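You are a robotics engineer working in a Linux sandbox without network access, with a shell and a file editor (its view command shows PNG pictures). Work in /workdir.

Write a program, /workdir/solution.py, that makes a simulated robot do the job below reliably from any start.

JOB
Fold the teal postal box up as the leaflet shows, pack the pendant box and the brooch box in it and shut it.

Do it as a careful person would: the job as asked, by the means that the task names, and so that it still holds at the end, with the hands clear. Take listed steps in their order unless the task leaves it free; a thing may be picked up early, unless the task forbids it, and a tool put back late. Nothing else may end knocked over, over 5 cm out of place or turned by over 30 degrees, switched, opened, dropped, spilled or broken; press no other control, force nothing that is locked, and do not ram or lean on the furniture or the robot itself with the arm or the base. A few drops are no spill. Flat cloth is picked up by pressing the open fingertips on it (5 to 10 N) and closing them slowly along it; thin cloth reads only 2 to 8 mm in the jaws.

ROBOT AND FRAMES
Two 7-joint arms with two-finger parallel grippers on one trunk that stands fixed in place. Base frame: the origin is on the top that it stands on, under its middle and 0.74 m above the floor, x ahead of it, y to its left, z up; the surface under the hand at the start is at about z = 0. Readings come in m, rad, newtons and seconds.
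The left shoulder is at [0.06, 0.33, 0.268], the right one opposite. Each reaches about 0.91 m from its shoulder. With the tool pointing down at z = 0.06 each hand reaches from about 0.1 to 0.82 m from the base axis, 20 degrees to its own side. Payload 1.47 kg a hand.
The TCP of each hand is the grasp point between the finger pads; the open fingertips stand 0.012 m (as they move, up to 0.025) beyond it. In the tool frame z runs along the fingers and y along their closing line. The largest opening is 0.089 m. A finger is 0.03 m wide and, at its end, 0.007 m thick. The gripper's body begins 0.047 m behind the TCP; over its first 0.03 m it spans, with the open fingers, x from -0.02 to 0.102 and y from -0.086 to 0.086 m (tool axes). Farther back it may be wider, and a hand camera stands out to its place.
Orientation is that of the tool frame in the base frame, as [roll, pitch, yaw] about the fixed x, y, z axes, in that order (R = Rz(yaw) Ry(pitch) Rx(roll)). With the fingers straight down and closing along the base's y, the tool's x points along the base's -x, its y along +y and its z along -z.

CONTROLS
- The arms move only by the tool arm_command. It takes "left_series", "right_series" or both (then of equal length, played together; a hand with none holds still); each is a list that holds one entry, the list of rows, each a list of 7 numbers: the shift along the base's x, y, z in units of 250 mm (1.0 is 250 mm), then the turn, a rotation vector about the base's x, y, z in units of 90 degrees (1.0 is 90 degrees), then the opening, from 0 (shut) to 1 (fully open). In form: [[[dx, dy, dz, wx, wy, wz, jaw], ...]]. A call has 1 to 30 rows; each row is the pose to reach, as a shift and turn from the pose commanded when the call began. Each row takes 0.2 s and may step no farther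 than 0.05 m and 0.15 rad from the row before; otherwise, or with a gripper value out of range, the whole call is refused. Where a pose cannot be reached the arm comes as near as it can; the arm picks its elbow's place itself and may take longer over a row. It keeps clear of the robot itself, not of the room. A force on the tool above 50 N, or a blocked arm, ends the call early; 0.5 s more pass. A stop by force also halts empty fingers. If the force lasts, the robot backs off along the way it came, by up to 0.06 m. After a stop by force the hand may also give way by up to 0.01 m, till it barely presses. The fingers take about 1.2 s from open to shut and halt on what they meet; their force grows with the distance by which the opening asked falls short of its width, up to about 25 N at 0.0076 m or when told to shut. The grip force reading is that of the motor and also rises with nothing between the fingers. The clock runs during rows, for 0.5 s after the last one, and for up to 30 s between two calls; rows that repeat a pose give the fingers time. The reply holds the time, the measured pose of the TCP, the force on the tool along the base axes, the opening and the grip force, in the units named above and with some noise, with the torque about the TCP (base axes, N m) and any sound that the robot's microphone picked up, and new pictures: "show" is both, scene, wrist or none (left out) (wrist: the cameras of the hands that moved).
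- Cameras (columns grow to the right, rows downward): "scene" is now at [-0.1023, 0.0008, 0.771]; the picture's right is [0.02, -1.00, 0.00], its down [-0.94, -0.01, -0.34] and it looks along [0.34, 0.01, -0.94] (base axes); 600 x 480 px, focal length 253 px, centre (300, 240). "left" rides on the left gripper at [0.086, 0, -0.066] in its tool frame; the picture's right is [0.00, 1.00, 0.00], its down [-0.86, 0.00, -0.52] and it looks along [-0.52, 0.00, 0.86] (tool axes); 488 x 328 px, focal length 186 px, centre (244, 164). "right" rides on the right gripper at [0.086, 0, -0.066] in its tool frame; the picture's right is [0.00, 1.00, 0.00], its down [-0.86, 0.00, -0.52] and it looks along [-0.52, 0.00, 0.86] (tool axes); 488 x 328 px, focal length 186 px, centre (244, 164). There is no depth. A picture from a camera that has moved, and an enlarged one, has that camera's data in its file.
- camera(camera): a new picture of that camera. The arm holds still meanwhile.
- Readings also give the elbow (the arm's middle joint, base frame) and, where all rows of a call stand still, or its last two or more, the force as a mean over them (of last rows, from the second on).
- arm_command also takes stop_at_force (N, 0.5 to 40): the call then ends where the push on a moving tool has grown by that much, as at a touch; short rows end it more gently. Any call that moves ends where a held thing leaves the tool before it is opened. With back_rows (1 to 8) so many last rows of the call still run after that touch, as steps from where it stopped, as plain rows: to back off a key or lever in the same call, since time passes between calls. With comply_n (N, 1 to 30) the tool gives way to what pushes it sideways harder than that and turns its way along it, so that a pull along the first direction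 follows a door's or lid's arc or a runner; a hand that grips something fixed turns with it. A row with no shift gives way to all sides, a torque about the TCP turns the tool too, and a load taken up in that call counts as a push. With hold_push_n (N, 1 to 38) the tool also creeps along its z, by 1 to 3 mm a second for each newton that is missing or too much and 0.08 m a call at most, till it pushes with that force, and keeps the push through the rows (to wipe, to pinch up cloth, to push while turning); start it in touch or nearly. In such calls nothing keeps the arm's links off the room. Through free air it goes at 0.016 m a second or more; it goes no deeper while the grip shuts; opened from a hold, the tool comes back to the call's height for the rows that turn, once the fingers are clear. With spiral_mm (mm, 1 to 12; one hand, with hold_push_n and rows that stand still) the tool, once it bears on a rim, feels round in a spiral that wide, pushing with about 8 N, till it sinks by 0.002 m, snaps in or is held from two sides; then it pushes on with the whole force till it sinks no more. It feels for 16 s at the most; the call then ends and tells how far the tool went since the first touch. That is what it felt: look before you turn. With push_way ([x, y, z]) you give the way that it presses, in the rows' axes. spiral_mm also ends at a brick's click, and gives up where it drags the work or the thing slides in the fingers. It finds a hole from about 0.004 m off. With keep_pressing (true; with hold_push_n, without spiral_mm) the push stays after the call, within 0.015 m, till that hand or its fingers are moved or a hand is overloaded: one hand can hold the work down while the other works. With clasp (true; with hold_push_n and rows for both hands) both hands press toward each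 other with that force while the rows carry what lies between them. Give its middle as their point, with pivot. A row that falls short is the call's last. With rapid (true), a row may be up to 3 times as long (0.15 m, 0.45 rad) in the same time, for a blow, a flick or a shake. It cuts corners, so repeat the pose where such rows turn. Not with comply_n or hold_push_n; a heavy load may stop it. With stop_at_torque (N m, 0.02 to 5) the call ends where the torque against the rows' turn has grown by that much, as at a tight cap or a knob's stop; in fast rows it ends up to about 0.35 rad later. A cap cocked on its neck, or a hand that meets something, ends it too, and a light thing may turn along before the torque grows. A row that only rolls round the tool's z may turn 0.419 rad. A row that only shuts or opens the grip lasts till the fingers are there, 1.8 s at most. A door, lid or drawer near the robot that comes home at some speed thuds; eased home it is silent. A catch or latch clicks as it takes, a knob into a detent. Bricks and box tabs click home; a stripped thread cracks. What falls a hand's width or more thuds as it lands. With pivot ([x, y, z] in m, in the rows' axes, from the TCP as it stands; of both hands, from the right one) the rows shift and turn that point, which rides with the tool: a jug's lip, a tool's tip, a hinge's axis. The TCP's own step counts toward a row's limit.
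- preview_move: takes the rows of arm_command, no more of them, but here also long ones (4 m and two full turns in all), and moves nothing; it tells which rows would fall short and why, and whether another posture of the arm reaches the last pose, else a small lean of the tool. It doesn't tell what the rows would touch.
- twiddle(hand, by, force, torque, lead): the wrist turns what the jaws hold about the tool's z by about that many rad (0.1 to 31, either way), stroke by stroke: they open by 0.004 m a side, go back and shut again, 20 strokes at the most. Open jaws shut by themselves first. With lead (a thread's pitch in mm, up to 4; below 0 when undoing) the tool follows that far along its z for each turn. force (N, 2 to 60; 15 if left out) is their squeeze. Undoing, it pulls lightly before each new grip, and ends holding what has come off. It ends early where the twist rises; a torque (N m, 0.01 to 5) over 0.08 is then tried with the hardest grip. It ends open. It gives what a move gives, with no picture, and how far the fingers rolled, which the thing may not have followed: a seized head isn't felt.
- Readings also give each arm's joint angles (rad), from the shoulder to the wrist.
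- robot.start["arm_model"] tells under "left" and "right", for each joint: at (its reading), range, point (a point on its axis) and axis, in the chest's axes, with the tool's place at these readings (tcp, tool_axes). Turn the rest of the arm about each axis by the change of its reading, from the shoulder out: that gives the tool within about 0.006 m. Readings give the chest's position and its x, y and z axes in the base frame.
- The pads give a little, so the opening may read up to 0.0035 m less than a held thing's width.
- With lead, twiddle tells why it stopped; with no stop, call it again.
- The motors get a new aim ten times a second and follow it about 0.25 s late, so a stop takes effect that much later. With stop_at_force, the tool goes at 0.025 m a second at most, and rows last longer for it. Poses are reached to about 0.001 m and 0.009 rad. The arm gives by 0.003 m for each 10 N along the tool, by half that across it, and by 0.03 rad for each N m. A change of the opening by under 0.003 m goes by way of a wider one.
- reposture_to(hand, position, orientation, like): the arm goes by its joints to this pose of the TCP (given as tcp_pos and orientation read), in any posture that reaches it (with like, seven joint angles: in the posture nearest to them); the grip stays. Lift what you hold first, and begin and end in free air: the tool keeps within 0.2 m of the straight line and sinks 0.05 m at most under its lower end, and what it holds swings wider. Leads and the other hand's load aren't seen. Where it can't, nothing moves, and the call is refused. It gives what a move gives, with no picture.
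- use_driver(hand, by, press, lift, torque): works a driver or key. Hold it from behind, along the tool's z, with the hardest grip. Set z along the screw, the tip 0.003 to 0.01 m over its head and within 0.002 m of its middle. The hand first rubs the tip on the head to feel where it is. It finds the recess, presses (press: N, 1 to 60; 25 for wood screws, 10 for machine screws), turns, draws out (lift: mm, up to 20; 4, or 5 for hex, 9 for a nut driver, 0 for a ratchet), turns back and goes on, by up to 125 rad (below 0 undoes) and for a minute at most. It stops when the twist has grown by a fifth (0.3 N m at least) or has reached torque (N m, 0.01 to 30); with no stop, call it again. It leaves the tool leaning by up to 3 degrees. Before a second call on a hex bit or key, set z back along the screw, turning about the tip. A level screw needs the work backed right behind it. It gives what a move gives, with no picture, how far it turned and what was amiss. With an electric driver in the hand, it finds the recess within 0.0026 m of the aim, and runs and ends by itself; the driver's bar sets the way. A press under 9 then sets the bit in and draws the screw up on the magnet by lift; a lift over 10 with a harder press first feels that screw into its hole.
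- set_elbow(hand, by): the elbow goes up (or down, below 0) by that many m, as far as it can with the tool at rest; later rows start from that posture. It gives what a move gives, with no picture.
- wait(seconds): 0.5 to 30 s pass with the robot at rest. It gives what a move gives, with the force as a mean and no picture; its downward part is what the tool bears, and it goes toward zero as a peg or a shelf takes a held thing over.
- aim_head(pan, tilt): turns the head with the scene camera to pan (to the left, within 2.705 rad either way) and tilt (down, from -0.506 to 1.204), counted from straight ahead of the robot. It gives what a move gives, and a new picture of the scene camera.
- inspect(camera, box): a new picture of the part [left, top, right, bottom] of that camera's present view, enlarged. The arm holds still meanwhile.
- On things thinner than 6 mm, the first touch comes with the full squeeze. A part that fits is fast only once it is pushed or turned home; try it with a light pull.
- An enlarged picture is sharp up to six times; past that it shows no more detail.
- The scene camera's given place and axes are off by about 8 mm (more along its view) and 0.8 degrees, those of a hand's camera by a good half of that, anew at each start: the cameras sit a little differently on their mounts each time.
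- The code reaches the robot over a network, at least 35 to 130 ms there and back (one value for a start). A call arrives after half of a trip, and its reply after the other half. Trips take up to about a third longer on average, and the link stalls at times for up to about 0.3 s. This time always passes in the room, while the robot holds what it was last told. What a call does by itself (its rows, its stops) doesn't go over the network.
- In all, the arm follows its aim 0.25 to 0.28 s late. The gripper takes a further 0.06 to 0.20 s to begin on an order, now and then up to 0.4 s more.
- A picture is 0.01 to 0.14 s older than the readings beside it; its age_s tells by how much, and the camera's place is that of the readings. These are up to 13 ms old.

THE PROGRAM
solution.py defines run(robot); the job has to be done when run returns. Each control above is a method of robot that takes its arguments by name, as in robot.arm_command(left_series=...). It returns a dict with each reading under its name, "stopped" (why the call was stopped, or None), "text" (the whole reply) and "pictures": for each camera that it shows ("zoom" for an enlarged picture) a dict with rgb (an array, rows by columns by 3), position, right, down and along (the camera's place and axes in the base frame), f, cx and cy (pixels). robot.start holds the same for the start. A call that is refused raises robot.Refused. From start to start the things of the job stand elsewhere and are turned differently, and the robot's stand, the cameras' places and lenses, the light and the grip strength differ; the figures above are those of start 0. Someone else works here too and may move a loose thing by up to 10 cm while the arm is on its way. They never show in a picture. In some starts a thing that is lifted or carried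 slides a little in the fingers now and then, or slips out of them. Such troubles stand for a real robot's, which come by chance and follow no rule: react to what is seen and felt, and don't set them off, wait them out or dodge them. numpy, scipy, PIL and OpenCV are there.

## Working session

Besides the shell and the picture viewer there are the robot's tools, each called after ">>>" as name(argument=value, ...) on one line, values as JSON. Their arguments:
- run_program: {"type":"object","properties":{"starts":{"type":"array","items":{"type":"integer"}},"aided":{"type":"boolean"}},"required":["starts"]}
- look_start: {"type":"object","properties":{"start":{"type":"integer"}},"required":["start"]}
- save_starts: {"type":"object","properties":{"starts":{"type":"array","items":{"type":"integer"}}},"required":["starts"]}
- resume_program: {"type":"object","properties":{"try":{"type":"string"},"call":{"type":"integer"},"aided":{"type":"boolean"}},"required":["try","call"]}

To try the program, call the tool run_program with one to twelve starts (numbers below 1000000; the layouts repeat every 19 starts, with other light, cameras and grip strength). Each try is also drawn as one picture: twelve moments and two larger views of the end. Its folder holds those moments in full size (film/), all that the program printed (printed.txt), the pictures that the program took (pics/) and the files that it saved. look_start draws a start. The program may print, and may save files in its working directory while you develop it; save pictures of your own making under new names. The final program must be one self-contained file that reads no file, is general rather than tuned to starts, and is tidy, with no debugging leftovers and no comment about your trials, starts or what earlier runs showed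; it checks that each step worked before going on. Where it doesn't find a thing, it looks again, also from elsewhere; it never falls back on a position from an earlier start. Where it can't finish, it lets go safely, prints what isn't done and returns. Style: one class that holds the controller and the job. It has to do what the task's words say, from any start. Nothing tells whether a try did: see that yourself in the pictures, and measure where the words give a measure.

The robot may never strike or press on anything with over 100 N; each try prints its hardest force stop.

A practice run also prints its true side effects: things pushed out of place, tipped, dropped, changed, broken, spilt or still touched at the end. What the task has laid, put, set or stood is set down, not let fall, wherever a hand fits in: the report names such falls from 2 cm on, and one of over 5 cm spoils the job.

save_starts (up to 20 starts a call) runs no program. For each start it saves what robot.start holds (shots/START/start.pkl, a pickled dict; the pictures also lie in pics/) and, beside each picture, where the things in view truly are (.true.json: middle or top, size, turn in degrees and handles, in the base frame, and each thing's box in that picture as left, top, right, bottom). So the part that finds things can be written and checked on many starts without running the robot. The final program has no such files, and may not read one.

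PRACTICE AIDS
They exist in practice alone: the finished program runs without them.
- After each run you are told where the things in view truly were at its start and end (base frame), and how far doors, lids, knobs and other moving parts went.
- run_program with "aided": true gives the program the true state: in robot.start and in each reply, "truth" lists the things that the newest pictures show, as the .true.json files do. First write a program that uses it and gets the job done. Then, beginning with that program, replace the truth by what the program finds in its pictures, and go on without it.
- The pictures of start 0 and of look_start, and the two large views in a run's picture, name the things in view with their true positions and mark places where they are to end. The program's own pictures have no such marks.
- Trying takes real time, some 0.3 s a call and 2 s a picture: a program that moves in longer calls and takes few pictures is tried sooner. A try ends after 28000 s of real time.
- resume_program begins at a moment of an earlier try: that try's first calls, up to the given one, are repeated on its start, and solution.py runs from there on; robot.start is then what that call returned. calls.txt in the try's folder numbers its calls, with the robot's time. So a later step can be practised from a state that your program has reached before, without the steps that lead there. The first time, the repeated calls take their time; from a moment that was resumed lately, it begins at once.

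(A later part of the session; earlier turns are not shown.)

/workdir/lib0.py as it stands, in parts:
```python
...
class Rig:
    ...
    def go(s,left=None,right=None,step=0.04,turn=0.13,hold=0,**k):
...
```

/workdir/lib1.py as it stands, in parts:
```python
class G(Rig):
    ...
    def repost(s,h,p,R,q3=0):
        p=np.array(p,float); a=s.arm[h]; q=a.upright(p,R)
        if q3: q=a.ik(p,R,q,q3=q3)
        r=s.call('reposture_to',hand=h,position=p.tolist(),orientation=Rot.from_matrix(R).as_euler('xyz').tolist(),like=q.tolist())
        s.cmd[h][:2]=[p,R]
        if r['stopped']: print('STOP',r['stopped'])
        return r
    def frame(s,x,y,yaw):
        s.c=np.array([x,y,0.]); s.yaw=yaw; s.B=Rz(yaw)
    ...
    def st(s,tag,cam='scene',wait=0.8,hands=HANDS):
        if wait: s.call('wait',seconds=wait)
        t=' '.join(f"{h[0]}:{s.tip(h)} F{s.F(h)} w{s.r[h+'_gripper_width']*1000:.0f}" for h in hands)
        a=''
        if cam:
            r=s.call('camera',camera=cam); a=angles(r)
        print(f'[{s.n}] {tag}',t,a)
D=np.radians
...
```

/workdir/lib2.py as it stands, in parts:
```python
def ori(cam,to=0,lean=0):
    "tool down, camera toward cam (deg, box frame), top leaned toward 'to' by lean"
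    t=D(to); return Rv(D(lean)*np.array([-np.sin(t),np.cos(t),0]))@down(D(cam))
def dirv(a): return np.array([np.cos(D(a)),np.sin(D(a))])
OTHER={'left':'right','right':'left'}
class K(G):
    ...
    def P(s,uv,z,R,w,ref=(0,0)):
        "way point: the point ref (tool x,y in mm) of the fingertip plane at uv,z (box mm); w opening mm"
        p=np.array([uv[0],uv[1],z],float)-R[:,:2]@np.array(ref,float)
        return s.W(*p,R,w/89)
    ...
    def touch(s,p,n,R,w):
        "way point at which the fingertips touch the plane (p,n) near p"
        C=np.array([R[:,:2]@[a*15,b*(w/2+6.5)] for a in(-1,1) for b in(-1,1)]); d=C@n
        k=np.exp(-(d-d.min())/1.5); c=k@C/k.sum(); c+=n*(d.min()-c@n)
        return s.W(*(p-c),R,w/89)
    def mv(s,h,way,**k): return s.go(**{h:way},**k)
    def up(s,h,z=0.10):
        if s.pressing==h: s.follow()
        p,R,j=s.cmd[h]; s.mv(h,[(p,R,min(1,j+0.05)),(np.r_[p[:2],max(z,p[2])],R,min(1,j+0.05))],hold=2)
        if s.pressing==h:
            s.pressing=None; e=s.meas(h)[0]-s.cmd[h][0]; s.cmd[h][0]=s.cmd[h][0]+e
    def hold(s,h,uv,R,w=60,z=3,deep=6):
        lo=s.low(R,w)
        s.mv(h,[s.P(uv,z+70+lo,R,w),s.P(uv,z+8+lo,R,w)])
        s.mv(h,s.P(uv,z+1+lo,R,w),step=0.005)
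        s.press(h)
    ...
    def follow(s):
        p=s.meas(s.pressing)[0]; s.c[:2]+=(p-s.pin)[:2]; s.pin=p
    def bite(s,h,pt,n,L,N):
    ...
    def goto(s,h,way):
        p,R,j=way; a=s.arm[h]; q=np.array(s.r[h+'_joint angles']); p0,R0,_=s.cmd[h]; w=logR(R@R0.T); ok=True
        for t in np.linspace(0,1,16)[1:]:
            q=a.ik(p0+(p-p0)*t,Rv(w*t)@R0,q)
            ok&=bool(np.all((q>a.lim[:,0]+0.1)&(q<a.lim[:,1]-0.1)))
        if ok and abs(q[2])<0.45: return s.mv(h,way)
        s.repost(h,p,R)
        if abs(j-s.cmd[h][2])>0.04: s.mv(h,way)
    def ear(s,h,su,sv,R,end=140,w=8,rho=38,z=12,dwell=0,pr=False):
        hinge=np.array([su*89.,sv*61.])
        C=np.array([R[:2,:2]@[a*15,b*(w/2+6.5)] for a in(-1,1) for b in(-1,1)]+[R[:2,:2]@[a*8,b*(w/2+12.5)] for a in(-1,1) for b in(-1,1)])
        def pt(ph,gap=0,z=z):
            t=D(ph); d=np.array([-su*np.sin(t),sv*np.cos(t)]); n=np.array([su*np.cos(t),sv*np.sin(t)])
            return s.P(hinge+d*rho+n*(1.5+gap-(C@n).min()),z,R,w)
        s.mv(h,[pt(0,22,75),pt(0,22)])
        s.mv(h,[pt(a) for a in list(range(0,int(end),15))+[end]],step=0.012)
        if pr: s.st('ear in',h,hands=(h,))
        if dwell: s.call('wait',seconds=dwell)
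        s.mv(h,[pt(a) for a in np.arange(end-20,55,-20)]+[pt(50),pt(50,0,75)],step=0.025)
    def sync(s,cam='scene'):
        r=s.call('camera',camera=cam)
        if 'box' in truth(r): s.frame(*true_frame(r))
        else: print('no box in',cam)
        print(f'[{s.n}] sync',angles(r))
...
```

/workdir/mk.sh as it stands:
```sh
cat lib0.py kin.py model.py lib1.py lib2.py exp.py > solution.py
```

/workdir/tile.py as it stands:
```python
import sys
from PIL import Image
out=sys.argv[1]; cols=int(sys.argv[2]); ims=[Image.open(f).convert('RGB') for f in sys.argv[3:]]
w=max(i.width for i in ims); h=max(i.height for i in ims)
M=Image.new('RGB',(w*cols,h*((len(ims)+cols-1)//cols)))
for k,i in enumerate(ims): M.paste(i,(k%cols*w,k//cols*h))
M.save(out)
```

>>> resume_program(try="023_start18", call=59, aided=true)

```text
start 18: the program ran to its end; ended at 366 s after 132 calls; force stops 0; side effects: none; picture: runs/027_start18/film.png
truly, at the start (base frame, m): teal postal box middle [0.188, -0.045, 0.002], turned 101.0 degrees; pendant box middle [0.24, -0.261, 0.009], turned -153.0 degrees; teal postal box inside top [0.186, -0.045, 0.003], turned 101.0 degrees; brooch box middle [0.301, 0.28, 0.009], turned 22.0 degrees; teal postal box left front ear middle [0.297, -0.135, 0.002], turned to -0.0 degrees (shut 90.0, open 0.0); teal postal box inner wall middle [0.324, -0.018, 0.002], turned to -0.0 degrees (shut 90.0, open 0.0); teal postal box right front ear middle [0.255, 0.079, 0.002], turned to -0.0 degrees (shut 90.0, open 0.0); teal postal box wall top middle [0.299, -0.023, 0.002], turned to -0.0 degrees (shut 90.0, open 0.0); teal postal box front wall middle [0.273, -0.028, 0.002], turned to -0.0 degrees (shut 90.0, open 0.0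); teal postal box left side middle [0.209, -0.152, 0.002], turned to 0.0 degrees (shut 90.0, open 0.0); teal postal box right side middle [0.167, 0.062, 0.002], turned to 0.0 degrees (shut 90.0, open 0.0); teal postal box left back ear middle [0.125, -0.169, 0.002], turned to 0.0 degrees (shut 90.0, open 0.0); teal postal box back wall middle [0.103, -0.062, 0.002], turned to -0.0 degrees (shut 90.0, open 0.0); teal postal box right back ear middle [0.082, 0.045, 0.002], turned to 0.0 degrees (shut 90.0, open 0.0)
truly, at the end (base frame, m): teal postal box middle [0.307, -0.088, 0.002], turned 0.0 degrees; pendant box middle [0.24, -0.261, 0.009], turned -153.0 degrees; teal postal box inside top [0.307, -0.086, 0.003], turned 0.0 degrees; brooch box middle [0.301, 0.28, 0.009], turned 22.0 degrees; teal postal box wall top middle [0.307, -0.149, 0.047], turned to 82.8 degrees (shut 90.0, open 0.0); teal postal box inner wall middle [0.307, -0.145, 0.025], turned to 96.2 degrees (shut 90.0, open 0.0); teal postal box front wall middle [0.307, -0.152, 0.024], turned to 89.4 degrees (shut 90.0, open 0.0); teal postal box right side middle [0.394, -0.088, 0.024], turned to 88.9 degrees (shut 90.0, open 0.0); teal postal box left side middle [0.22, -0.087, 0.024], turned to 88.9 degrees (shut 90.0, open 0.0); teal postal box right back ear middle [0.37, -0.018, 0.025], turned to 69.2 degrees (shut 90.0, open 0.0); teal postal box left back ear middle [0.244, -0.018, 0.025], turned to 69.8 degrees (shut 90.0, open 0.0); teal postal box back wall middle [0.307, -0.001, 0.002], turned to -0.2 degrees (shut 90.0, open 0.0); teal postal box lid middle [0.308, 0.076, 0.025], turned to 23.1 degrees (shut 90.0, open 0.0); teal postal box right lid wing middle [0.393, 0.072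, 0.041], turned to 77.5 degrees (shut 90.0, open 0.0); teal postal box left lid wing middle [0.222, 0.072, 0.041], turned to 77.9 degrees (shut 90.0, open 0.0); teal postal box lid flap middle [0.308, 0.123, 0.064], turned to 89.3 degrees (shut 90.0, open 0.0)
truly, parts that move: teal postal box left front ear turns from 90 (shut) to 0 (open) degrees: -0 at the start, -0 to 96.6 on the way, 89.6 at the end; teal postal box inner wall turns from 90 (shut) to 0 (open) degrees: -0 at the start, -0 to 109.3 on the way, 96.2 at the end; teal postal box right front ear turns from 90 (shut) to 0 (open) degrees: -0 at the start, -0 to 96.7 on the way, 89.6 at the end; teal postal box wall top turns from 90 (shut) to 0 (open) degrees: -0 at the start, -0 to 82.8 on the way, 82.8 at the end; teal postal box front wall turns from 90 (shut) to 0 (open) degrees: -0 at the start, -0 to 90.6 on the way, 89.4 at the end; teal postal box left side turns from 90 (shut) to 0 (open) degrees: 0 at the start, 0 to 88.9 on the way, 88.9 at the end; teal postal box right side turns from 90 (shut) to 0 (open) degrees: 0 at the start, 0 to 88.9 on the way, 88.9 at the end; teal postal box left back ear turns from 90 (shut) to 0 (open) degrees: 0 at the start, 0 to 70.1 on the way, 69.8 at the end
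[1] sync lbe=70, lfe=72, ls=79, rbe=70, rfe=71, rs=79 | 292 -21 2 y102 t0
   bite edge 1.4 f 7.9 z 6.1
   curl [-1.2 -3.9  0.8]
[15] sync fw=26, rs=77, wt=43 | 292 -23 1 y102 t0
lock w 0.0089
   ! heard: click, click
[25] sync fw=89, iw=98, lfe=90, ls=89, rfe=90, rs=89, wt=81 | 291 -25 2 y102 t0
[35] sync  | 303 -82 2 y0 t0
   bite edge -0.9 f 11.2 z 4.7
   top f 10.1 z 24.0
   regrab e 0.3 f 2.8 holder shift -0.7
[49] sync rwing=78 | 301 -83 2 y0 t0
   bite edge -3.5 f 8.5 z 3.3
   top f 11.1 z 21.5
   regrab e -9.1 f 9.3 holder shift -7.0
[66] sync lwing=78 | 307 -81 2 y0 t0
[70] sync  | 307 -81 2 y0 t0
   bite edge 1.0 f 15.6 z 0.9
   top f 8.2 z 25.5
   regrab e -0.2 f 3.9 holder shift -0.4
[83] folded l:[ -0.2 194.4  13.9] F[0.6 3.7 2.7] w24 lf=163 | 308 -81 2 y0 t0
[86] sync lf=89 | 308 -81 2 y0 t0
[91] holder l:[ -0.5 271.   61.9] F[ 0.2 -1.  -0.1] w24 r:[  0.6 -71.   40. ] F[-5.3 -1.2 17.1] w31  | 309 -81 2 y0 t0
   bite edge 0.2 f 4.4 z 1.7
[98] 40 l:[ -0.9 204.8  91.6] F[0.9 3.1 2.9] w24 r:[  1.8 -71.9  39.9] F[-3.9 -3.  16.4] w31 bw=7, lid=40, wt=82 | 309 -82 2 y0 t0
[101] 90 l:[  0.2  79.2 144.6] F[-0.1 -0.8 -1.1] w24 r:[  2.  -71.8  39.9] F[-2.4 -2.3 16.4] w31 bw=-0, iw=97, lid=23 | 310 -82 2 y0 t0
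[104] 140 l:[ -0.1   5.8 103.6] F[ 0.7 -0.1 -0.8] w24 r:[  2.1 -71.7  39.9] F[-2.7 -2.2 16.9] w31  | 310 -82 2 y0 t0
[108] free l:[ -1.6   6.5 103.5] F[ 0.  -0.5  0.2] w24 r:[  -5.1 -202.2  104.4] F[-0.5 -0.1  0.7] w30  | 307 -88 2 y0 t0
[111] (60, 70) l:[ -0.9 -24.6  80.8] F[ 0.4 -0.1  0.7] w24  | 307 -88 2 y0 t0
[114] (75,) l:[ -0.  -37.5  76.5] F[ 0.2  0.9 -0.2] w24  | 307 -88 2 y0 t0
[117] (80,) l:[ -0.2 -42.7  69.4] F[ 0.  -0.3 -0.3] w24  | 307 -88 2 y0 t0
[120] (85,) l:[ -0.1 -43.9  61.5] F[0.  0.3 0.2] w24  | 307 -88 2 y0 t0
[123] (90,) l:[ -0.4 -44.7  52.9] F[-0.4 -0.2 -0.5] w24  | 307 -88 2 y0 t0
[126] pressed l:[ -0.7 -44.4  50.8] F[0.  0.4 0. ] w24  | 307 -88 2 y0 t0
[129] end l:[ -0.  -44.6 126.3] F[0.4 0.  0.5] w29 r:[  -5.1 -202.2  104.4] F[0.3 0.6 0.8] w30  | 307 -88 2 y0 t0
[132] end   | 307 -88 2 y0 t0
```

```bash
cd /workdir
python3 - <<'E'
s=open('lib2.py').read()
s=s.replace("def ear(s,h,su,sv,R,end=140,w=8,rho=38,z=12,dwell=0,pr=False):","def ear(s,h,su,sv,R,end=140,w=8,rho=38,z=12,dwell=0,pr=False,a0=0):")
s=s.replace("s.mv(h,[pt(0,22,75),pt(0,22)])","s.mv(h,[pt(a0,22 if a0==0 else 2,75),pt(a0,22 if a0==0 else 2)])").replace("list(range(0,int(end),15))+[end]],step=0.012)","list(range(a0,int(end),15))+[end]],step=0.012)")
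s=s.replace("np.arange(end-20,55,-20)]+[pt(50),pt(50,0,75)]","np.arange(end-20,65,-20)]+[pt(60),pt(60,0,75)]")
open('lib2.py','w').write(s)
E
cat > exp.py <<'E'
def run(robot):
    g=K(robot); g.sync('left')
    g.go(right=g.P((70,-30),130,ori(0),25),left=g.P((-30,200),130,ori(180),25))
    g.go(right=g.P((90,40),110,ori(0),8),left=g.P((-70,40),110,ori(180),8))
    for h,su,end in (('right',1,165),('left',-1,172)):
        o=OTHER[h]; out=90-90*su
        g.hold(o,(-55*su,0),ori(out+180,out+180,10),w=50); g.follow()
        g.ear(h,su,1,ori(out),end=end,a0=55,pr=True)
        g.up(o); g.sync(h)
        if su==1: g.go(right=g.P((70,0),100,ori(0),25),left=g.P((-90,60),100,ori(180),8))
    g.go(right=g.P((60,-60),130,ori(0),30),left=g.P((-30,230),130,ori(180),25))
    h,o='left','right'
    g.goto('left',g.P((0,260),100,ori(90),25))
    g.mv(o,[g.P((0,-60.5),60,ori(0),35),g.P((0,-60.5),20,ori(0),35)]); g.mv(o,g.P((0,-60.5),20,ori(0),0),hold=3)
    R=ori(90); w=25
    def pt(v,z,R=R): return g.P((0,v),z,R,w,(-15,0))
    e,d=g.bite(h,lambda r,z:pt(64+r,z),dirv(90),164.5,6)
    g.mv(h,[pt(64+164.5*np.cos(a)+e-d*(1-a/1.2),max(3,164.5*np.sin(a)-20*a)) for a in D(np.arange(4,41,4))],step=0.008); g.st('40',h)
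    g.mv(h,[pt(64+164.5*np.cos(a)+e,164.5*np.sin(a)-20,ori(90,90,10)) for a in D(np.arange(50,71,10))],step=0.012); g.st('70',h)
    g.mv(h,[pt(64+164.5*np.cos(a)+e,164.5*np.sin(a)-20,ori(90,90,20)) for a in D(np.arange(80,91,10))],step=0.012); g.st('90',h)
    g.mv(h,[pt(150,130,ori(90,90,20)),pt(230,130,ori(90,90,20))],step=0.02); g.st('back',h); g.sync()
E
sh mk.sh
```

```text
(no output)
```

>>> resume_program(try="027_start18", call=145, aided=true)

```text
start 18: the program crashed; ended at 304 s after 2 calls; force stops 0; side effects: none; picture: runs/028_start18/film.png
truly, at the start (base frame, m): teal postal box middle [0.188, -0.045, 0.002], turned 101.0 degrees; pendant box middle [0.24, -0.261, 0.009], turned -153.0 degrees; teal postal box inside top [0.186, -0.045, 0.003], turned 101.0 degrees; brooch box middle [0.301, 0.28, 0.009], turned 22.0 degrees; teal postal box left front ear middle [0.297, -0.135, 0.002], turned to -0.0 degrees (shut 90.0, open 0.0); teal postal box inner wall middle [0.324, -0.018, 0.002], turned to -0.0 degrees (shut 90.0, open 0.0); teal postal box right front ear middle [0.255, 0.079, 0.002], turned to -0.0 degrees (shut 90.0, open 0.0); teal postal box wall top middle [0.299, -0.023, 0.002], turned to -0.0 degrees (shut 90.0, open 0.0); teal postal box front wall middle [0.273, -0.028, 0.002], turned to -0.0 degrees (shut 90.0, open 0.0); teal postal box left side middle [0.209, -0.152, 0.002], turned to 0.0 degrees (shut 90.0, open 0.0); teal postal box right side middle [0.167, 0.062, 0.002], turned to 0.0 degrees (shut 90.0, open 0.0); teal postal box left back ear middle [0.125, -0.169, 0.002], turned to 0.0 degrees (shut 90.0, open 0.0); teal postal box back wall middle [0.103, -0.062, 0.002], turned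 to -0.0 degrees (shut 90.0, open 0.0); teal postal box right back ear middle [0.082, 0.045, 0.002], turned to 0.0 degrees (shut 90.0, open 0.0)
truly, at the end (base frame, m): teal postal box middle [0.308, -0.081, 0.002], turned 0.0 degrees; pendant box middle [0.24, -0.261, 0.009], turned -153.0 degrees; teal postal box inside top [0.308, -0.079, 0.003], turned 0.0 degrees; brooch box middle [0.301, 0.28, 0.009], turned 22.0 degrees; teal postal box wall top middle [0.307, -0.142, 0.047], turned to 81.0 degrees (shut 90.0, open 0.0); teal postal box right side middle [0.395, -0.082, 0.024], turned to 88.7 degrees (shut 90.0, open 0.0); teal postal box lid flap middle [0.309, 0.146, 0.02], turned to 90.1 degrees (shut 90.0, open 0.0); teal postal box left lid wing middle [0.223, 0.09, 0.018], turned to 79.1 degrees (shut 90.0, open 0.0); teal postal box inner wall middle [0.307, -0.138, 0.025], turned to 98.0 degrees (shut 90.0, open 0.0); teal postal box front wall middle [0.307, -0.146, 0.024], turned to 89.4 degrees (shut 90.0, open 0.0); teal postal box lid middle [0.309, 0.087, 0.002], turned to 0.1 degrees (shut 90.0, open 0.0); teal postal box right back ear middle [0.371, -0.012, 0.025], turned to 69.2 degrees (shut 90.0, open 0.0); teal postal box right lid wing middle [0.394, 0.089, 0.018], turned to 78.2 degrees (shut 90.0, open 0.0); teal postal box left back ear middle [0.245, -0.011, 0.025], turned to 69.8 degrees (shut 90.0, open 0.0); teal postal box back wall middle [0.308, 0.006, 0.002], turned to -0.1 degrees (shut 90.0, open 0.0); teal postal box left side middle [0.221, -0.081, 0.024], turned to 88.7 degrees (shut 90.0, open 0.0)
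truly, parts that move: teal postal box left front ear turns from 90 (shut) to 0 (open) degrees: -0 at the start, -0 to 93.3 on the way, 89.6 at the end; teal postal box inner wall turns from 90 (shut) to 0 (open) degrees: -0 at the start, -0 to 108.8 on the way, 98 at the end; teal postal box right front ear turns from 90 (shut) to 0 (open) degrees: -0 at the start, -0 to 93.4 on the way, 89.6 at the end; teal postal box wall top turns from 90 (shut) to 0 (open) degrees: -0 at the start, -0 to 97.6 on the way, 81 at the end; teal postal box front wall turns from 90 (shut) to 0 (open) degrees: -0 at the start, -0 to 89.9 on the way, 89.4 at the end; teal postal box left side turns from 90 (shut) to 0 (open) degrees: 0 at the start, 0 to 90 on the way, 88.7 at the end; teal postal box right side turns from 90 (shut) to 0 (open) degrees: 0 at the start, 0 to 89.9 on the way, 88.7 at the end; teal postal box left back ear turns from 90 (shut) to 0 (open) degrees: 0 at the start, 0 to 70.1 on the way, 69.8 at the end
[1] sync fw=89, iw=98, lbe=70, lwing=79, ls=89, lf=90, rbe=69, rwing=78, rs=89, wt=81 | 308 -81 2 y0 t0
Traceback (most recent call last):
  File "solution.py", line 306, in run
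    g.go(right=g.P((70,-30),130,ori(0),25),left=g.P((-30,200),130,ori(180),25))
    ~~~~^^^^^^^^^^^^^^^^^^^^^^^^^^^^^^^^^^^^^^^^^^^^^^^^^^^^^^^^^^^^^^^^^^^^^^^
  File "solution.py", line 56, in go
    if max(abs(x) for x in r[h+'_joint angles'][::2])>3.03: raise RuntimeError(f'{h} at limit {r[h+"_joint angles"]}')
                                                            ^^^^^^^^^^^^^^^^^^^^^^^^^^^^^^^^^^^^^^^^^^^^^^^^^^^^^^^^^^
RuntimeError: left at limit [-0.548, -1.255, 1.108, 2.62, 1.019, 1.517, 3.06]
```

```bash
cd /workdir
python3 - <<'E'
s=open('exp.py').read()
s=s.replace("    g.go(right=g.P((70,-30),130,ori(0),25),left=g.P((-30,200),130,ori(180),25))\n","    g.go(right=g.P((120,-80),130,ori(0),25),left=g.P((-30,230),160,ori(90),25)); g.repost('left',*g.P((-80,150),160,ori(180),25)[:2])\n")
s=s.replace("    g.goto('left',g.P((0,260),100,ori(90),25))\n","    g.repost('left',*g.P((0,260),130,ori(90),25)[:2])\n")
s=s.replace("left=g.P((-30,230),130,ori(180),25))","left=g.P((-60,180),150,ori(180),25))")
open('exp.py','w').write(s)
E
sh mk.sh
```

```text
(no output)
```

>>> resume_program(try="027_start18", call=145, aided=true)

```text
start 18: the program ran to its end; ended at 376 s after 46 calls; force stops 0; side effects: postal front is still touched; postal inner is still touched; picture: runs/029_start18/film.png
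truly, at the start (base frame, m): teal postal box middle [0.188, -0.045, 0.002], turned 101.0 degrees; pendant box middle [0.24, -0.261, 0.009], turned -153.0 degrees; teal postal box inside top [0.186, -0.045, 0.003], turned 101.0 degrees; brooch box middle [0.301, 0.28, 0.009], turned 22.0 degrees; teal postal box left front ear middle [0.297, -0.135, 0.002], turned to -0.0 degrees (shut 90.0, open 0.0); teal postal box inner wall middle [0.324, -0.018, 0.002], turned to -0.0 degrees (shut 90.0, open 0.0); teal postal box right front ear middle [0.255, 0.079, 0.002], turned to -0.0 degrees (shut 90.0, open 0.0); teal postal box wall top middle [0.299, -0.023, 0.002], turned to -0.0 degrees (shut 90.0, open 0.0); teal postal box front wall middle [0.273, -0.028, 0.002], turned to -0.0 degrees (shut 90.0, open 0.0); teal postal box left side middle [0.209, -0.152, 0.002], turned to 0.0 degrees (shut 90.0, open 0.0); teal postal box right side middle [0.167, 0.062, 0.002], turned to 0.0 degrees (shut 90.0, open 0.0); teal postal box left back ear middle [0.125, -0.169, 0.002], turned to 0.0 degrees (shut 90.0, open 0.0); teal postal box back wall middle [0.103, -0.062, 0.002], turned to -0.0 degrees (shut 90.0, open 0.0); teal postal box right back ear middle [0.082, 0.045, 0.002], turned to 0.0 degrees (shut 90.0, open 0.0)
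truly, at the end (base frame, m): teal postal box middle [0.309, -0.082, 0.002], turned 0.0 degrees; pendant box middle [0.24, -0.261, 0.009], turned -153.0 degrees; teal postal box inside top [0.309, -0.081, 0.003], turned 0.0 degrees; brooch box middle [0.301, 0.28, 0.009], turned 22.0 degrees; teal postal box wall top middle [0.309, -0.143, 0.047], turned to 81.3 degrees (shut 90.0, open 0.0); teal postal box inner wall middle [0.309, -0.14, 0.025], turned to 99.2 degrees (shut 90.0, open 0.0); teal postal box front wall middle [0.309, -0.146, 0.024], turned to 89.9 degrees (shut 90.0, open 0.0); teal postal box right front ear middle [0.367, -0.143, 0.025], turned to 89.6 degrees (shut 90.0, open 0.0); teal postal box lid flap middle [0.31, 0.126, 0.067], turned to 90.1 degrees (shut 90.0, open 0.0); teal postal box left side middle [0.222, -0.082, 0.024], turned to 88.9 degrees (shut 90.0, open 0.0); teal postal box right side middle [0.396, -0.083, 0.024], turned to 88.9 degrees (shut 90.0, open 0.0); teal postal box left back ear middle [0.248, -0.023, 0.025], turned to 94.2 degrees (shut 90.0, open 0.0); teal postal box right back ear middle [0.371, -0.022, 0.025], turned to 89.9 degrees (shut 90.0, open 0.0); teal postal box lid middle [0.31, 0.081, 0.026], turned to 24.8 degrees (shut 90.0, open 0.0); teal postal box back wall middle [0.309, 0.004, 0.002], turned to -0.2 degrees (shut 90.0, open 0.0); teal postal box left lid wing middle [0.224, 0.076, 0.042], turned to 79.1 degrees (shut 90.0, open 0.0)
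truly, parts that move: teal postal box left front ear turns from 90 (shut) to 0 (open) degrees: -0 at the start, -0 to -0 on the way, -0 at the end; teal postal box inner wall turns from 90 (shut) to 0 (open) degrees: -0 at the start, -0 to 99.3 on the way, 99.2 at the end; teal postal box right front ear turns from 90 (shut) to 0 (open) degrees: -0 at the start, -0 to 89.6 on the way, 89.6 at the end; teal postal box wall top turns from 90 (shut) to 0 (open) degrees: -0 at the start, -0 to 81.3 on the way, 81.3 at the end; teal postal box front wall turns from 90 (shut) to 0 (open) degrees: -0 at the start, -0 to 90.4 on the way, 89.9 at the end; teal postal box left side turns from 90 (shut) to 0 (open) degrees: 0 at the start, 0 to 88.9 on the way, 88.9 at the end; teal postal box right side turns from 90 (shut) to 0 (open) degrees: 0 at the start, 0 to 88.9 on the way, 88.9 at the end; teal postal box left back ear turns from 90 (shut) to 0 (open) degrees: 0 at the start, 0 to 172 on the way, 94.2 at the end
[1] sync iw=98, lbe=70, lwing=79, ls=89, lf=90, rbe=69, rwing=78, rs=89, wt=81 | 308 -81 2 y0 t0
[11] ear in r:[60.4 29.2 13.5] F[0.1 0.3 0.5] w7 fw=89, rbe=166 | 308 -82 2 y0 t0
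[14] sync rbe=90 | 308 -82 2 y0 t0
[22] ear in l:[-63.7  26.3  12.3] F[ 4.   2.1 -1.1] w9 lbe=172 | 309 -82 2 y0 t0
[25] sync lbe=94 | 309 -82 2 y0 t0
   bite edge -1.7 f 5.2 z 1.6
[36] 40 l:[  0.6 202.8  92.4] F[0.2 3.4 2.4] w25 r:[ -1.7 -63.4  20.8] F[-0.8 -4.   1.8] w10 bw=7, lid=40 | 309 -85 2 y0 t0
[39] 70 l:[ -0.4 133.7 132.3] F[-0.4  0.6  1. ] w25 r:[ -1.4 -61.4  20.8] F[ 0.  -0.3  0.4] w10 bw=-1, lid=25 | 309 -82 2 y0 t0
[42] 90 l:[ -0.7  77.1 138.8] F[-0.4  0.  -0.3] w25 r:[ -1.4 -61.5  20.8] F[-0.8  0.1 -0.1] w10  | 309 -82 2 y0 t0
[45] back l:[ -0.8 244.8 124.7] F[-0.9  0.4  1. ] w25 r:[ -1.4 -61.5  20.8] F[ 0.8 -0.1  0.3] w10  | 309 -82 2 y0 t0
[46] sync  | 309 -82 2 y0 t0
```

```bash
cd /workdir
cat > exp.py <<'E'
def run(robot):
    g=K(robot); g.frame(0.309,-0.082,0); g.cmd['right'][2]=0; g.cmd['left'][2]=25/89
    h,o='left','right'; w=25
    def pt(v,z,R): return g.P((0,v),z,R,w,(-15,0))
    def corner(b,l): return np.array([64,1.5])+45.3*dirv(b)+119.2*dirv(b+l)+1.5*dirv(b+l-90)
    def way(b,l,dep):
        c=corner(b,l); return pt(c[0],c[1]-dep,ori(90))
    g.mv(h,[pt(245,60,ori(90)),pt(232,16,ori(90))])
    g.mv(h,[way(b,l,dep) for b,l,dep in ((0,25,34),(5,30,40),(10,30,36),(20,30,30))],step=0.006); g.st('20',h)
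    g.mv(h,[way(b,30,dep) for b,dep in ((30,25),(40,20),(50,17),(60,15))],step=0.01); g.st('60',h)
    def lid(b,l,r=100,lean=0):
        p=np.array([64,1.5])+45.3*dirv(b)+r*dirv(b+l)+1.5*dirv(b+l-90)
        return g.touch(np.r_[0,p],np.r_[0,dirv(b+l-90)],ori(90,90,lean),w)
    g.mv(h,[lid(70,30,100,8),lid(80,30,100,16),lid(90,30,100,24)],step=0.01); g.st('90',o)
    g.mv(h,[lid(70,30,100,8),way(60,30,15),pt(150,130,ori(90)),pt(220,110,ori(90))],step=0.02); g.st('back',h); g.sync(o)
E
sh mk.sh
```

```text
(no output)
```

>>> resume_program(try="029_start18", call=191, aided=true)

```text
start 18: the program ran to its end; ended at 395 s after 14 calls; force stops 0; side effects: postal front is still touched; postal inner is still touched; picture: runs/030_start18/film.png
truly, at the start (base frame, m): teal postal box middle [0.188, -0.045, 0.002], turned 101.0 degrees; pendant box middle [0.24, -0.261, 0.009], turned -153.0 degrees; teal postal box inside top [0.186, -0.045, 0.003], turned 101.0 degrees; brooch box middle [0.301, 0.28, 0.009], turned 22.0 degrees; teal postal box left front ear middle [0.297, -0.135, 0.002], turned to -0.0 degrees (shut 90.0, open 0.0); teal postal box inner wall middle [0.324, -0.018, 0.002], turned to -0.0 degrees (shut 90.0, open 0.0); teal postal box right front ear middle [0.255, 0.079, 0.002], turned to -0.0 degrees (shut 90.0, open 0.0); teal postal box wall top middle [0.299, -0.023, 0.002], turned to -0.0 degrees (shut 90.0, open 0.0); teal postal box front wall middle [0.273, -0.028, 0.002], turned to -0.0 degrees (shut 90.0, open 0.0); teal postal box left side middle [0.209, -0.152, 0.002], turned to 0.0 degrees (shut 90.0, open 0.0); teal postal box right side middle [0.167, 0.062, 0.002], turned to 0.0 degrees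 (shut 90.0, open 0.0); teal postal box left back ear middle [0.125, -0.169, 0.002], turned to 0.0 degrees (shut 90.0, open 0.0); teal postal box back wall middle [0.103, -0.062, 0.002], turned to -0.0 degrees (shut 90.0, open 0.0); teal postal box right back ear middle [0.082, 0.045, 0.002], turned to 0.0 degrees (shut 90.0, open 0.0)
truly, at the end (base frame, m): teal postal box middle [0.309, -0.082, 0.002], turned 0.0 degrees; pendant box middle [0.24, -0.261, 0.009], turned -153.0 degrees; teal postal box inside top [0.309, -0.081, 0.003], turned 0.0 degrees; brooch box middle [0.301, 0.28, 0.009], turned 22.0 degrees; teal postal box wall top middle [0.308, -0.143, 0.047], turned to 81.4 degrees (shut 90.0, open 0.0); teal postal box inner wall middle [0.308, -0.14, 0.025], turned to 99.2 degrees (shut 90.0, open 0.0); teal postal box front wall middle [0.308, -0.146, 0.024], turned to 89.7 degrees (shut 90.0, open 0.0); teal postal box right front ear middle [0.367, -0.143, 0.025], turned to 89.6 degrees (shut 90.0, open 0.0); teal postal box lid flap middle [0.309, 0.127, 0.067], turned to 89.9 degrees (shut 90.0, open 0.0); teal postal box left side middle [0.222, -0.082, 0.024], turned to 88.8 degrees (shut 90.0, open 0.0); teal postal box right side middle [0.395, -0.082, 0.024], turned to 88.8 degrees (shut 90.0, open 0.0); teal postal box lid middle [0.309, 0.081, 0.026], turned to 24.8 degrees (shut 90.0, open 0.0); teal postal box left back ear middle [0.247, -0.023, 0.025], turned to 94.0 degrees (shut 90.0, open 0.0); teal postal box right back ear middle [0.37, -0.022, 0.025], turned to 89.8 degrees (shut 90.0, open 0.0); teal postal box right lid wing middle [0.394, 0.076, 0.042], turned to 78.1 degrees (shut 90.0, open 0.0); teal postal box left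 lid wing middle [0.224, 0.076, 0.042], turned to 79.0 degrees (shut 90.0, open 0.0)
truly, parts that move: teal postal box left front ear turns from 90 (shut) to 0 (open) degrees: -0 at the start, -0 to -0 on the way, -0 at the end; teal postal box inner wall turns from 90 (shut) to 0 (open) degrees: -0 at the start, -0 to 99.2 on the way, 99.2 at the end; teal postal box right front ear turns from 90 (shut) to 0 (open) degrees: -0 at the start, -0 to 89.6 on the way, 89.6 at the end; teal postal box wall top turns from 90 (shut) to 0 (open) degrees: -0 at the start, -0 to 81.4 on the way, 81.4 at the end; teal postal box front wall turns from 90 (shut) to 0 (open) degrees: -0 at the start, -0 to 89.8 on the way, 89.7 at the end; teal postal box left side turns from 90 (shut) to 0 (open) degrees: 0 at the start, 0 to 88.9 on the way, 88.8 at the end; teal postal box right side turns from 90 (shut) to 0 (open) degrees: 0 at the start, 0 to 88.9 on the way, 88.8 at the end; teal postal box left back ear turns from 90 (shut) to 0 (open) degrees: 0 at the start, 0 to 172 on the way, 94 at the end
[4] 20 l:[  1.2 198.8  76.8] F[-0.2  0.7 -0.8] w25 r:[ -1.1 -61.2  21.3] F[ 0.  -0.4  0.2] w10 bw=6, iw=99, lbe=94, lwing=79, ls=89, lid=45, lf=90, rbe=90, rwing=78, rs=89, wt=81 | 309 -82 2 y0 t0
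[7] 60 l:[  1.4 103.2 144.8] F[-0.8  0.3 -0.4] w25 r:[ -1.1 -61.1  21.3] F[ 0.8 -0.9 -0.1] w10 bw=-1, lid=25 | 309 -82 2 y0 t0
[10] 90 l:[  0.8  28.4 127.3] F[ 0.5 -0.1  0.2] w25 r:[ -1.1 -61.1  21.3] F[-0.3 -0.7  0.2] w10 fw=90, rfe=90 | 309 -82 2 y0 t0
[13] back l:[  0.1 233.8 111.1] F[ 0.4 -0.2  0.3] w25 r:[ -1.1 -61.2  21.3] F[0.4 0.9 0.7] w10  | 309 -82 2 y0 t0
[14] sync  | 309 -82 2 y0 t0
```

```bash
cd /workdir; ls runs/030_start18/pics; python3 tile.py pics/a.png 2 $(ls runs/030_start18/pics/*.png | head -4); python3 - <<'E'
import json,glob
f=sorted(glob.glob('runs/030_start18/pics/*.json'))[0]
print(open(f).read()[:600])
E
```

```text
235_scene.json
235_scene.png
239_left.json
239_left.png
242_left.json
242_left.png
245_right.json
245_right.png
249_left.json
249_left.png
250_right.json
250_right.png
{"position": [-0.0996, -0.0092, 0.7734], "right": [-0.1503, -0.9886, 0.0], "down": [-0.9155, 0.1392, -0.3775], "along": [0.3732, -0.0567, -0.926], "f": 238.6, "cx": 300.0, "cy": 240.0, "age_s": 0.026}
```

View /workdir/pics/a.png

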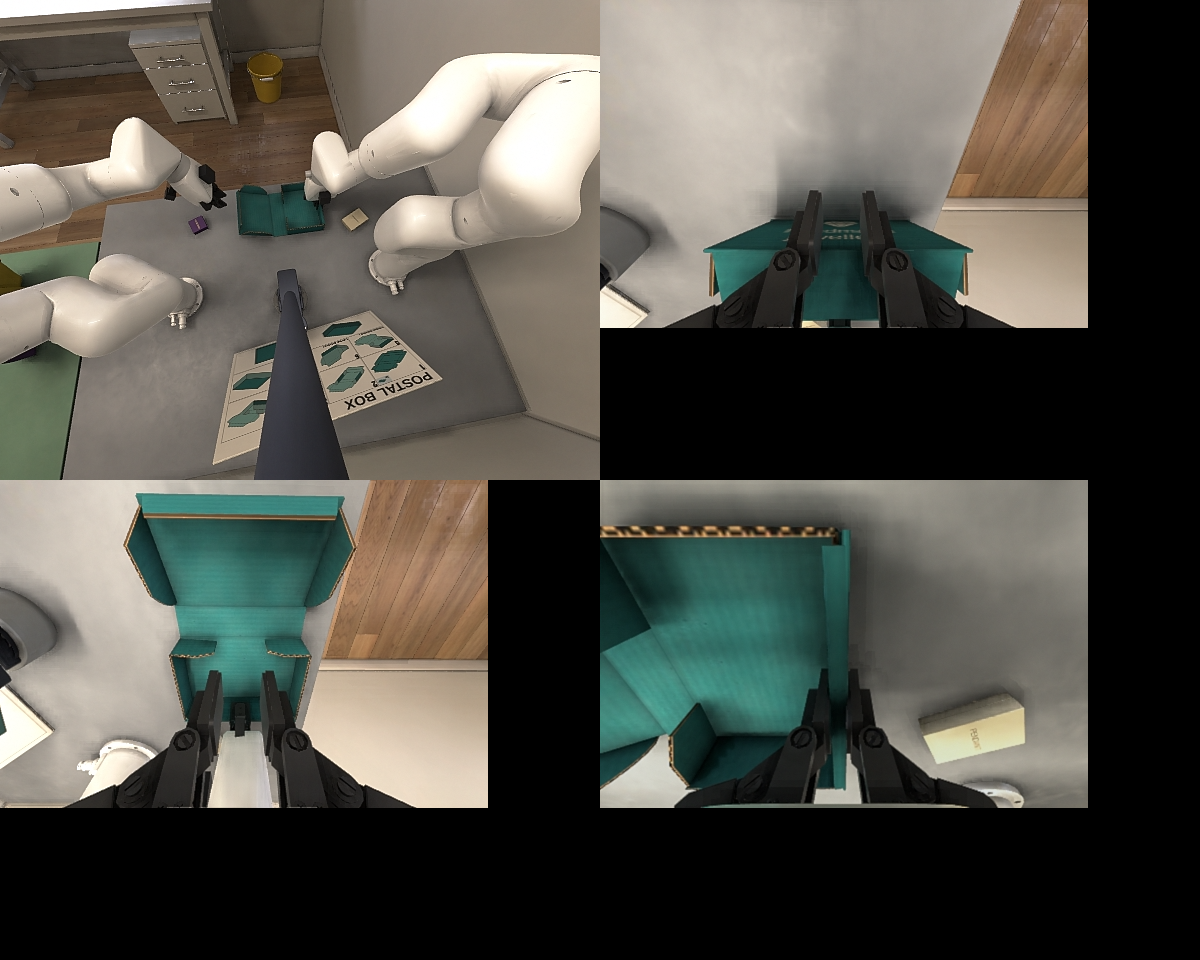

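```bash
cd /workdir; cat > exp.py <<'E'
def run(robot):
    g=K(robot); g.frame(0.309,-0.082,0); g.cmd['right'][2]=0; g.cmd['left'][2]=25/89
    h,o='left','right'
    def corner(b,l): return np.array([64,1.5])+45.3*dirv(b)+117.7*dirv(b+l)
    def way(b,l,w,dep=10,lean=None):
        c=corner(b,l)+dep*dirv(b+l+90); return g.P((0,c[0]),c[1],ori(0,270,b+l if lean is None else lean),w)
    g.mv(h,g.P((0,225),150,ori(90),30))
    g.mv(h,g.P((0,200),150,ori(0),30))
    g.mv(h,[way(0,25,30,60,15),way(0,25,30,12,15)]); g.mv(h,way(0,25,0,12,15),hold=3); g.st('grip',h,wait=1.5,hands=(h,))
    for b in (3,6,9,12,15,20,28):
        g.mv(h,way(b,25,0,12,15+b*0.5),step=0.005); g.st(str(b),h,wait=1.2,hands=(h,)); print('     T',g.r[h+'_ft_torque'])
    g.mv(h,way(28,25,30,12,29),hold=3); g.mv(h,way(28,25,30,70,29)); g.st('rel',h,hands=())
    print('grip',g.r[o+'_finger_force'])
    for z in (18,15,12,9,6):
        g.mv(o,g.P((0,-60.5),z,ori(0),0),step=0.002); g.st('slide',None,wait=0,hands=(o,))
E
sh mk.sh
```

```text
(no output)
```

>>> resume_program(try="029_start18", call=191, aided=true)

```text
start 18: the program ran to its end; ended at 416 s after 36 calls; force stops 0; side effects: postal front is still touched; postal inner is still touched; picture: runs/031_start18/film.png
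truly, at the start (base frame, m): teal postal box middle [0.188, -0.045, 0.002], turned 101.0 degrees; pendant box middle [0.24, -0.261, 0.009], turned -153.0 degrees; teal postal box inside top [0.186, -0.045, 0.003], turned 101.0 degrees; brooch box middle [0.301, 0.28, 0.009], turned 22.0 degrees; teal postal box left front ear middle [0.297, -0.135, 0.002], turned to -0.0 degrees (shut 90.0, open 0.0); teal postal box inner wall middle [0.324, -0.018, 0.002], turned to -0.0 degrees (shut 90.0, open 0.0); teal postal box right front ear middle [0.255, 0.079, 0.002], turned to -0.0 degrees (shut 90.0, open 0.0); teal postal box wall top middle [0.299, -0.023, 0.002], turned to -0.0 degrees (shut 90.0, open 0.0); teal postal box front wall middle [0.273, -0.028, 0.002], turned to -0.0 degrees (shut 90.0, open 0.0); teal postal box left side middle [0.209, -0.152, 0.002], turned to 0.0 degrees (shut 90.0, open 0.0); teal postal box right side middle [0.167, 0.062, 0.002], turned to 0.0 degrees (shut 90.0, open 0.0); teal postal box left back ear middle [0.125, -0.169, 0.002], turned to 0.0 degrees (shut 90.0, open 0.0); teal postal box back wall middle [0.103, -0.062, 0.002], turned to -0.0 degrees (shut 90.0, open 0.0); teal postal box right back ear middle [0.082, 0.045, 0.002], turned to 0.0 degrees (shut 90.0, open 0.0)
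truly, at the end (base frame, m): teal postal box middle [0.311, -0.081, 0.002], turned 0.0 degrees; pendant box middle [0.24, -0.261, 0.009], turned -153.0 degrees; teal postal box inside top [0.311, -0.079, 0.003], turned 0.0 degrees; brooch box middle [0.301, 0.28, 0.009], turned 22.0 degrees; teal postal box wall top middle [0.311, -0.141, 0.047], turned to 81.8 degrees (shut 90.0, open 0.0); teal postal box inner wall middle [0.311, -0.139, 0.025], turned to 98.7 degrees (shut 90.0, open 0.0); teal postal box front wall middle [0.311, -0.145, 0.024], turned to 90.5 degrees (shut 90.0, open 0.0); teal postal box right front ear middle [0.37, -0.142, 0.025], turned to 90.0 degrees (shut 90.0, open 0.0); teal postal box right side middle [0.398, -0.081, 0.024], turned to 88.9 degrees (shut 90.0, open 0.0); teal postal box left side middle [0.224, -0.081, 0.024], turned to 88.9 degrees (shut 90.0, open 0.0); teal postal box left back ear middle [0.25, -0.022, 0.025], turned to 94.0 degrees (shut 90.0, open 0.0); teal postal box right back ear middle [0.373, -0.02, 0.025], turned to 89.8 degrees (shut 90.0, open 0.0); teal postal box lid flap middle [0.311, 0.132, 0.07], turned to 73.0 degrees (shut 90.0, open 0.0); teal postal box back wall middle [0.311, 0.006, 0.002], turned to -0.1 degrees (shut 90.0, open 0.0); teal postal box lid middle [0.311, 0.081, 0.027], turned to 25.5 degrees (shut 90.0, open 0.0); teal postal box left lid wing middle [0.226, 0.077, 0.043], turned to 79.0 degrees (shut 90.0, open 0.0)
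truly, parts that move: teal postal box left front ear turns from 90 (shut) to 0 (open) degrees: -0 at the start, -0 to -0 on the way, -0 at the end; teal postal box inner wall turns from 90 (shut) to 0 (open) degrees: -0 at the start, -0 to 99.2 on the way, 98.7 at the end; teal postal box right front ear turns from 90 (shut) to 0 (open) degrees: -0 at the start, -0 to 90 on the way, 90 at the end; teal postal box wall top turns from 90 (shut) to 0 (open) degrees: -0 at the start, -0 to 81.8 on the way, 81.8 at the end; teal postal box front wall turns from 90 (shut) to 0 (open) degrees: -0 at the start, -0 to 90.5 on the way, 90.5 at the end; teal postal box left side turns from 90 (shut) to 0 (open) degrees: 0 at the start, 0 to 88.9 on the way, 88.9 at the end; teal postal box right side turns from 90 (shut) to 0 (open) degrees: 0 at the start, 0 to 88.9 on the way, 88.9 at the end; teal postal box left back ear turns from 90 (shut) to 0 (open) degrees: 0 at the start, 0 to 94 on the way, 94 at the end
[6] grip l:[  1. 212.  61.] F[-0.2  3.8  2.6] w3 fw=90, iw=99, lbe=94, lwing=79, ls=89, lid=23, lf=83, rbe=90, rfe=90, rwing=78, rs=89, wt=81 | 308 -84 2 y0 t0
[9] 3 l:[  0.3 208.1  69.3] F[-0.2  3.1  1.6] w3 lid=27, lf=80 | 308 -84 2 y0 t0
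     T [0.11, 0.12, -0.02]
[12] 6 l:[  0.1 203.9  76.4] F[0.4 2.8 1.6] w3 lid=31, lf=77 | 308 -84 2 y0 t0
     T [0.15, 0.0, 0.08]
[15] 9 l:[  1.2 199.2  84.1] F[-0.2  2.6 -0.1] w3 lid=36, lf=74 | 308 -83 2 y0 t0
     T [0.1, 0.03, -0.06]
[18] 12 l:[  0.6 194.8  90.4] F[1.1 1.4 0.8] w3 lid=38, lf=72 | 308 -83 2 y0 t0
     T [0.06, 0.09, 0.05]
[21] 15 l:[  1.2 189.6  97.6] F[-0.3  0.7  0.5] w3 lid=40, lf=69 | 308 -82 2 y0 t0
     T [0.06, 0.03, 0.04]
[24] 20 l:[  0.7 181.3 108.6] F[ 1.  -0.2 -1.6] w3 lid=42, lf=67 | 308 -82 2 y0 t0
     T [0.02, 0.11, 0.04]
[27] 28 l:[  1.8 165.5 123.6] F[-0.2 -0.1 -0.3] w3 lid=47, lf=62 | 309 -82 3 y0 t1
     T [-0.03, 0.13, 0.13]
[31] rel  lid=26, lf=73 | 309 -82 2 y0 t0
grip 28.0
[32] slide r:[  1.3 -60.3  21.1] F[-1.7 -2.6 13.5] w10 
[33] slide r:[  1.4 -60.1  21.1] F[-8.2 -6.  27.5] w10 
[34] slide r:[  2.  -59.9  19.9] F[-8.6 -7.5 31.6] w10 
[35] slide r:[  3.  -60.   16.4] F[-7.5 -8.5 32.9] w10 
[36] slide r:[  3.5 -59.7  13.7] F[-5.  -8.4 32.6] w10
```

```bash
cd /workdir
cat > exp.py <<'E'
def run(robot):
    g=K(robot); g.frame(0.308,-0.081,0)
    h,o='left','right'; w=25
    g.go(right=g.P((0,-60),130,ori(-90),35),left=g.P((0,227),120,ori(90),30))
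    g.go(right=g.P((0,-60),130,ori(0),35),left=g.P((0,227),120,ori(0),30))
    g.mv(o,[g.P((0,-60.5),60,ori(0),35),g.P((0,-60.5),20,ori(0),35)]); g.mv(o,g.P((0,-60.5),20,ori(0),0),hold=3)
    def corner(b,l,r=117.7): return np.array([64,1.5])+45.3*dirv(b)+r*dirv(b+l)
    def way(b,w,dep=14,t=0):
        c=corner(b,0,117.7+t)+dep*dirv(90+b*0.5); return g.P((0,c[0]),c[1],ori(0,270,b*0.5),w)
    g.mv(h,[way(0,30,60),way(0,30)]); g.mv(h,way(0,0),hold=3); g.st('grip',h,wait=1.5,hands=(h,))
    for b in (8,16,24,35):
        g.mv(h,way(b,0,t=2),step=0.005); g.st(str(b),o,wait=1.2,hands=(h,))
    g.mv(h,way(35,30),hold=3); g.mv(h,way(35,30,70)); g.st('rel','scene',hands=())
    g.mv(h,g.P((0,260),150,ori(0),w)); g.mv(h,g.P((0,260),150,ori(90),w))
    def pt(v,z,R): return g.P((0,v),z,R,w,(-15,0))
    def edge(b,dep):
        c=corner(b,0,119.2); return pt(c[0]+1.5,c[1]-dep,ori(90))
    g.mv(h,[pt(245,20,ori(90)),edge(14,25),edge(20,25),edge(30,22),edge(40,20),edge(50,18),edge(60,16),edge(70,16),edge(80,16),edge(88,16)],step=0.01); g.st('88',o,hands=(h,))
    def lid(b,l,r=100,lean=0):
        p=np.array([64,1.5])+45.3*dirv(b)+r*dirv(b+l)+1.5*dirv(b+l-90)
        return g.touch(np.r_[0,p],np.r_[0,dirv(b+l-90)],ori(90,90,lean),w)
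    for l in (5,10,16,24,32):
        g.mv(h,lid(90,l,100,l*0.8),step=0.006); g.st(str(l),o,hands=(h,))
    g.mv(h,[edge(80,16),pt(150,130,ori(90)),pt(230,110,ori(90))],step=0.02); g.st('back','scene',hands=())
E
sh mk.sh
```

```text
(no output)
```

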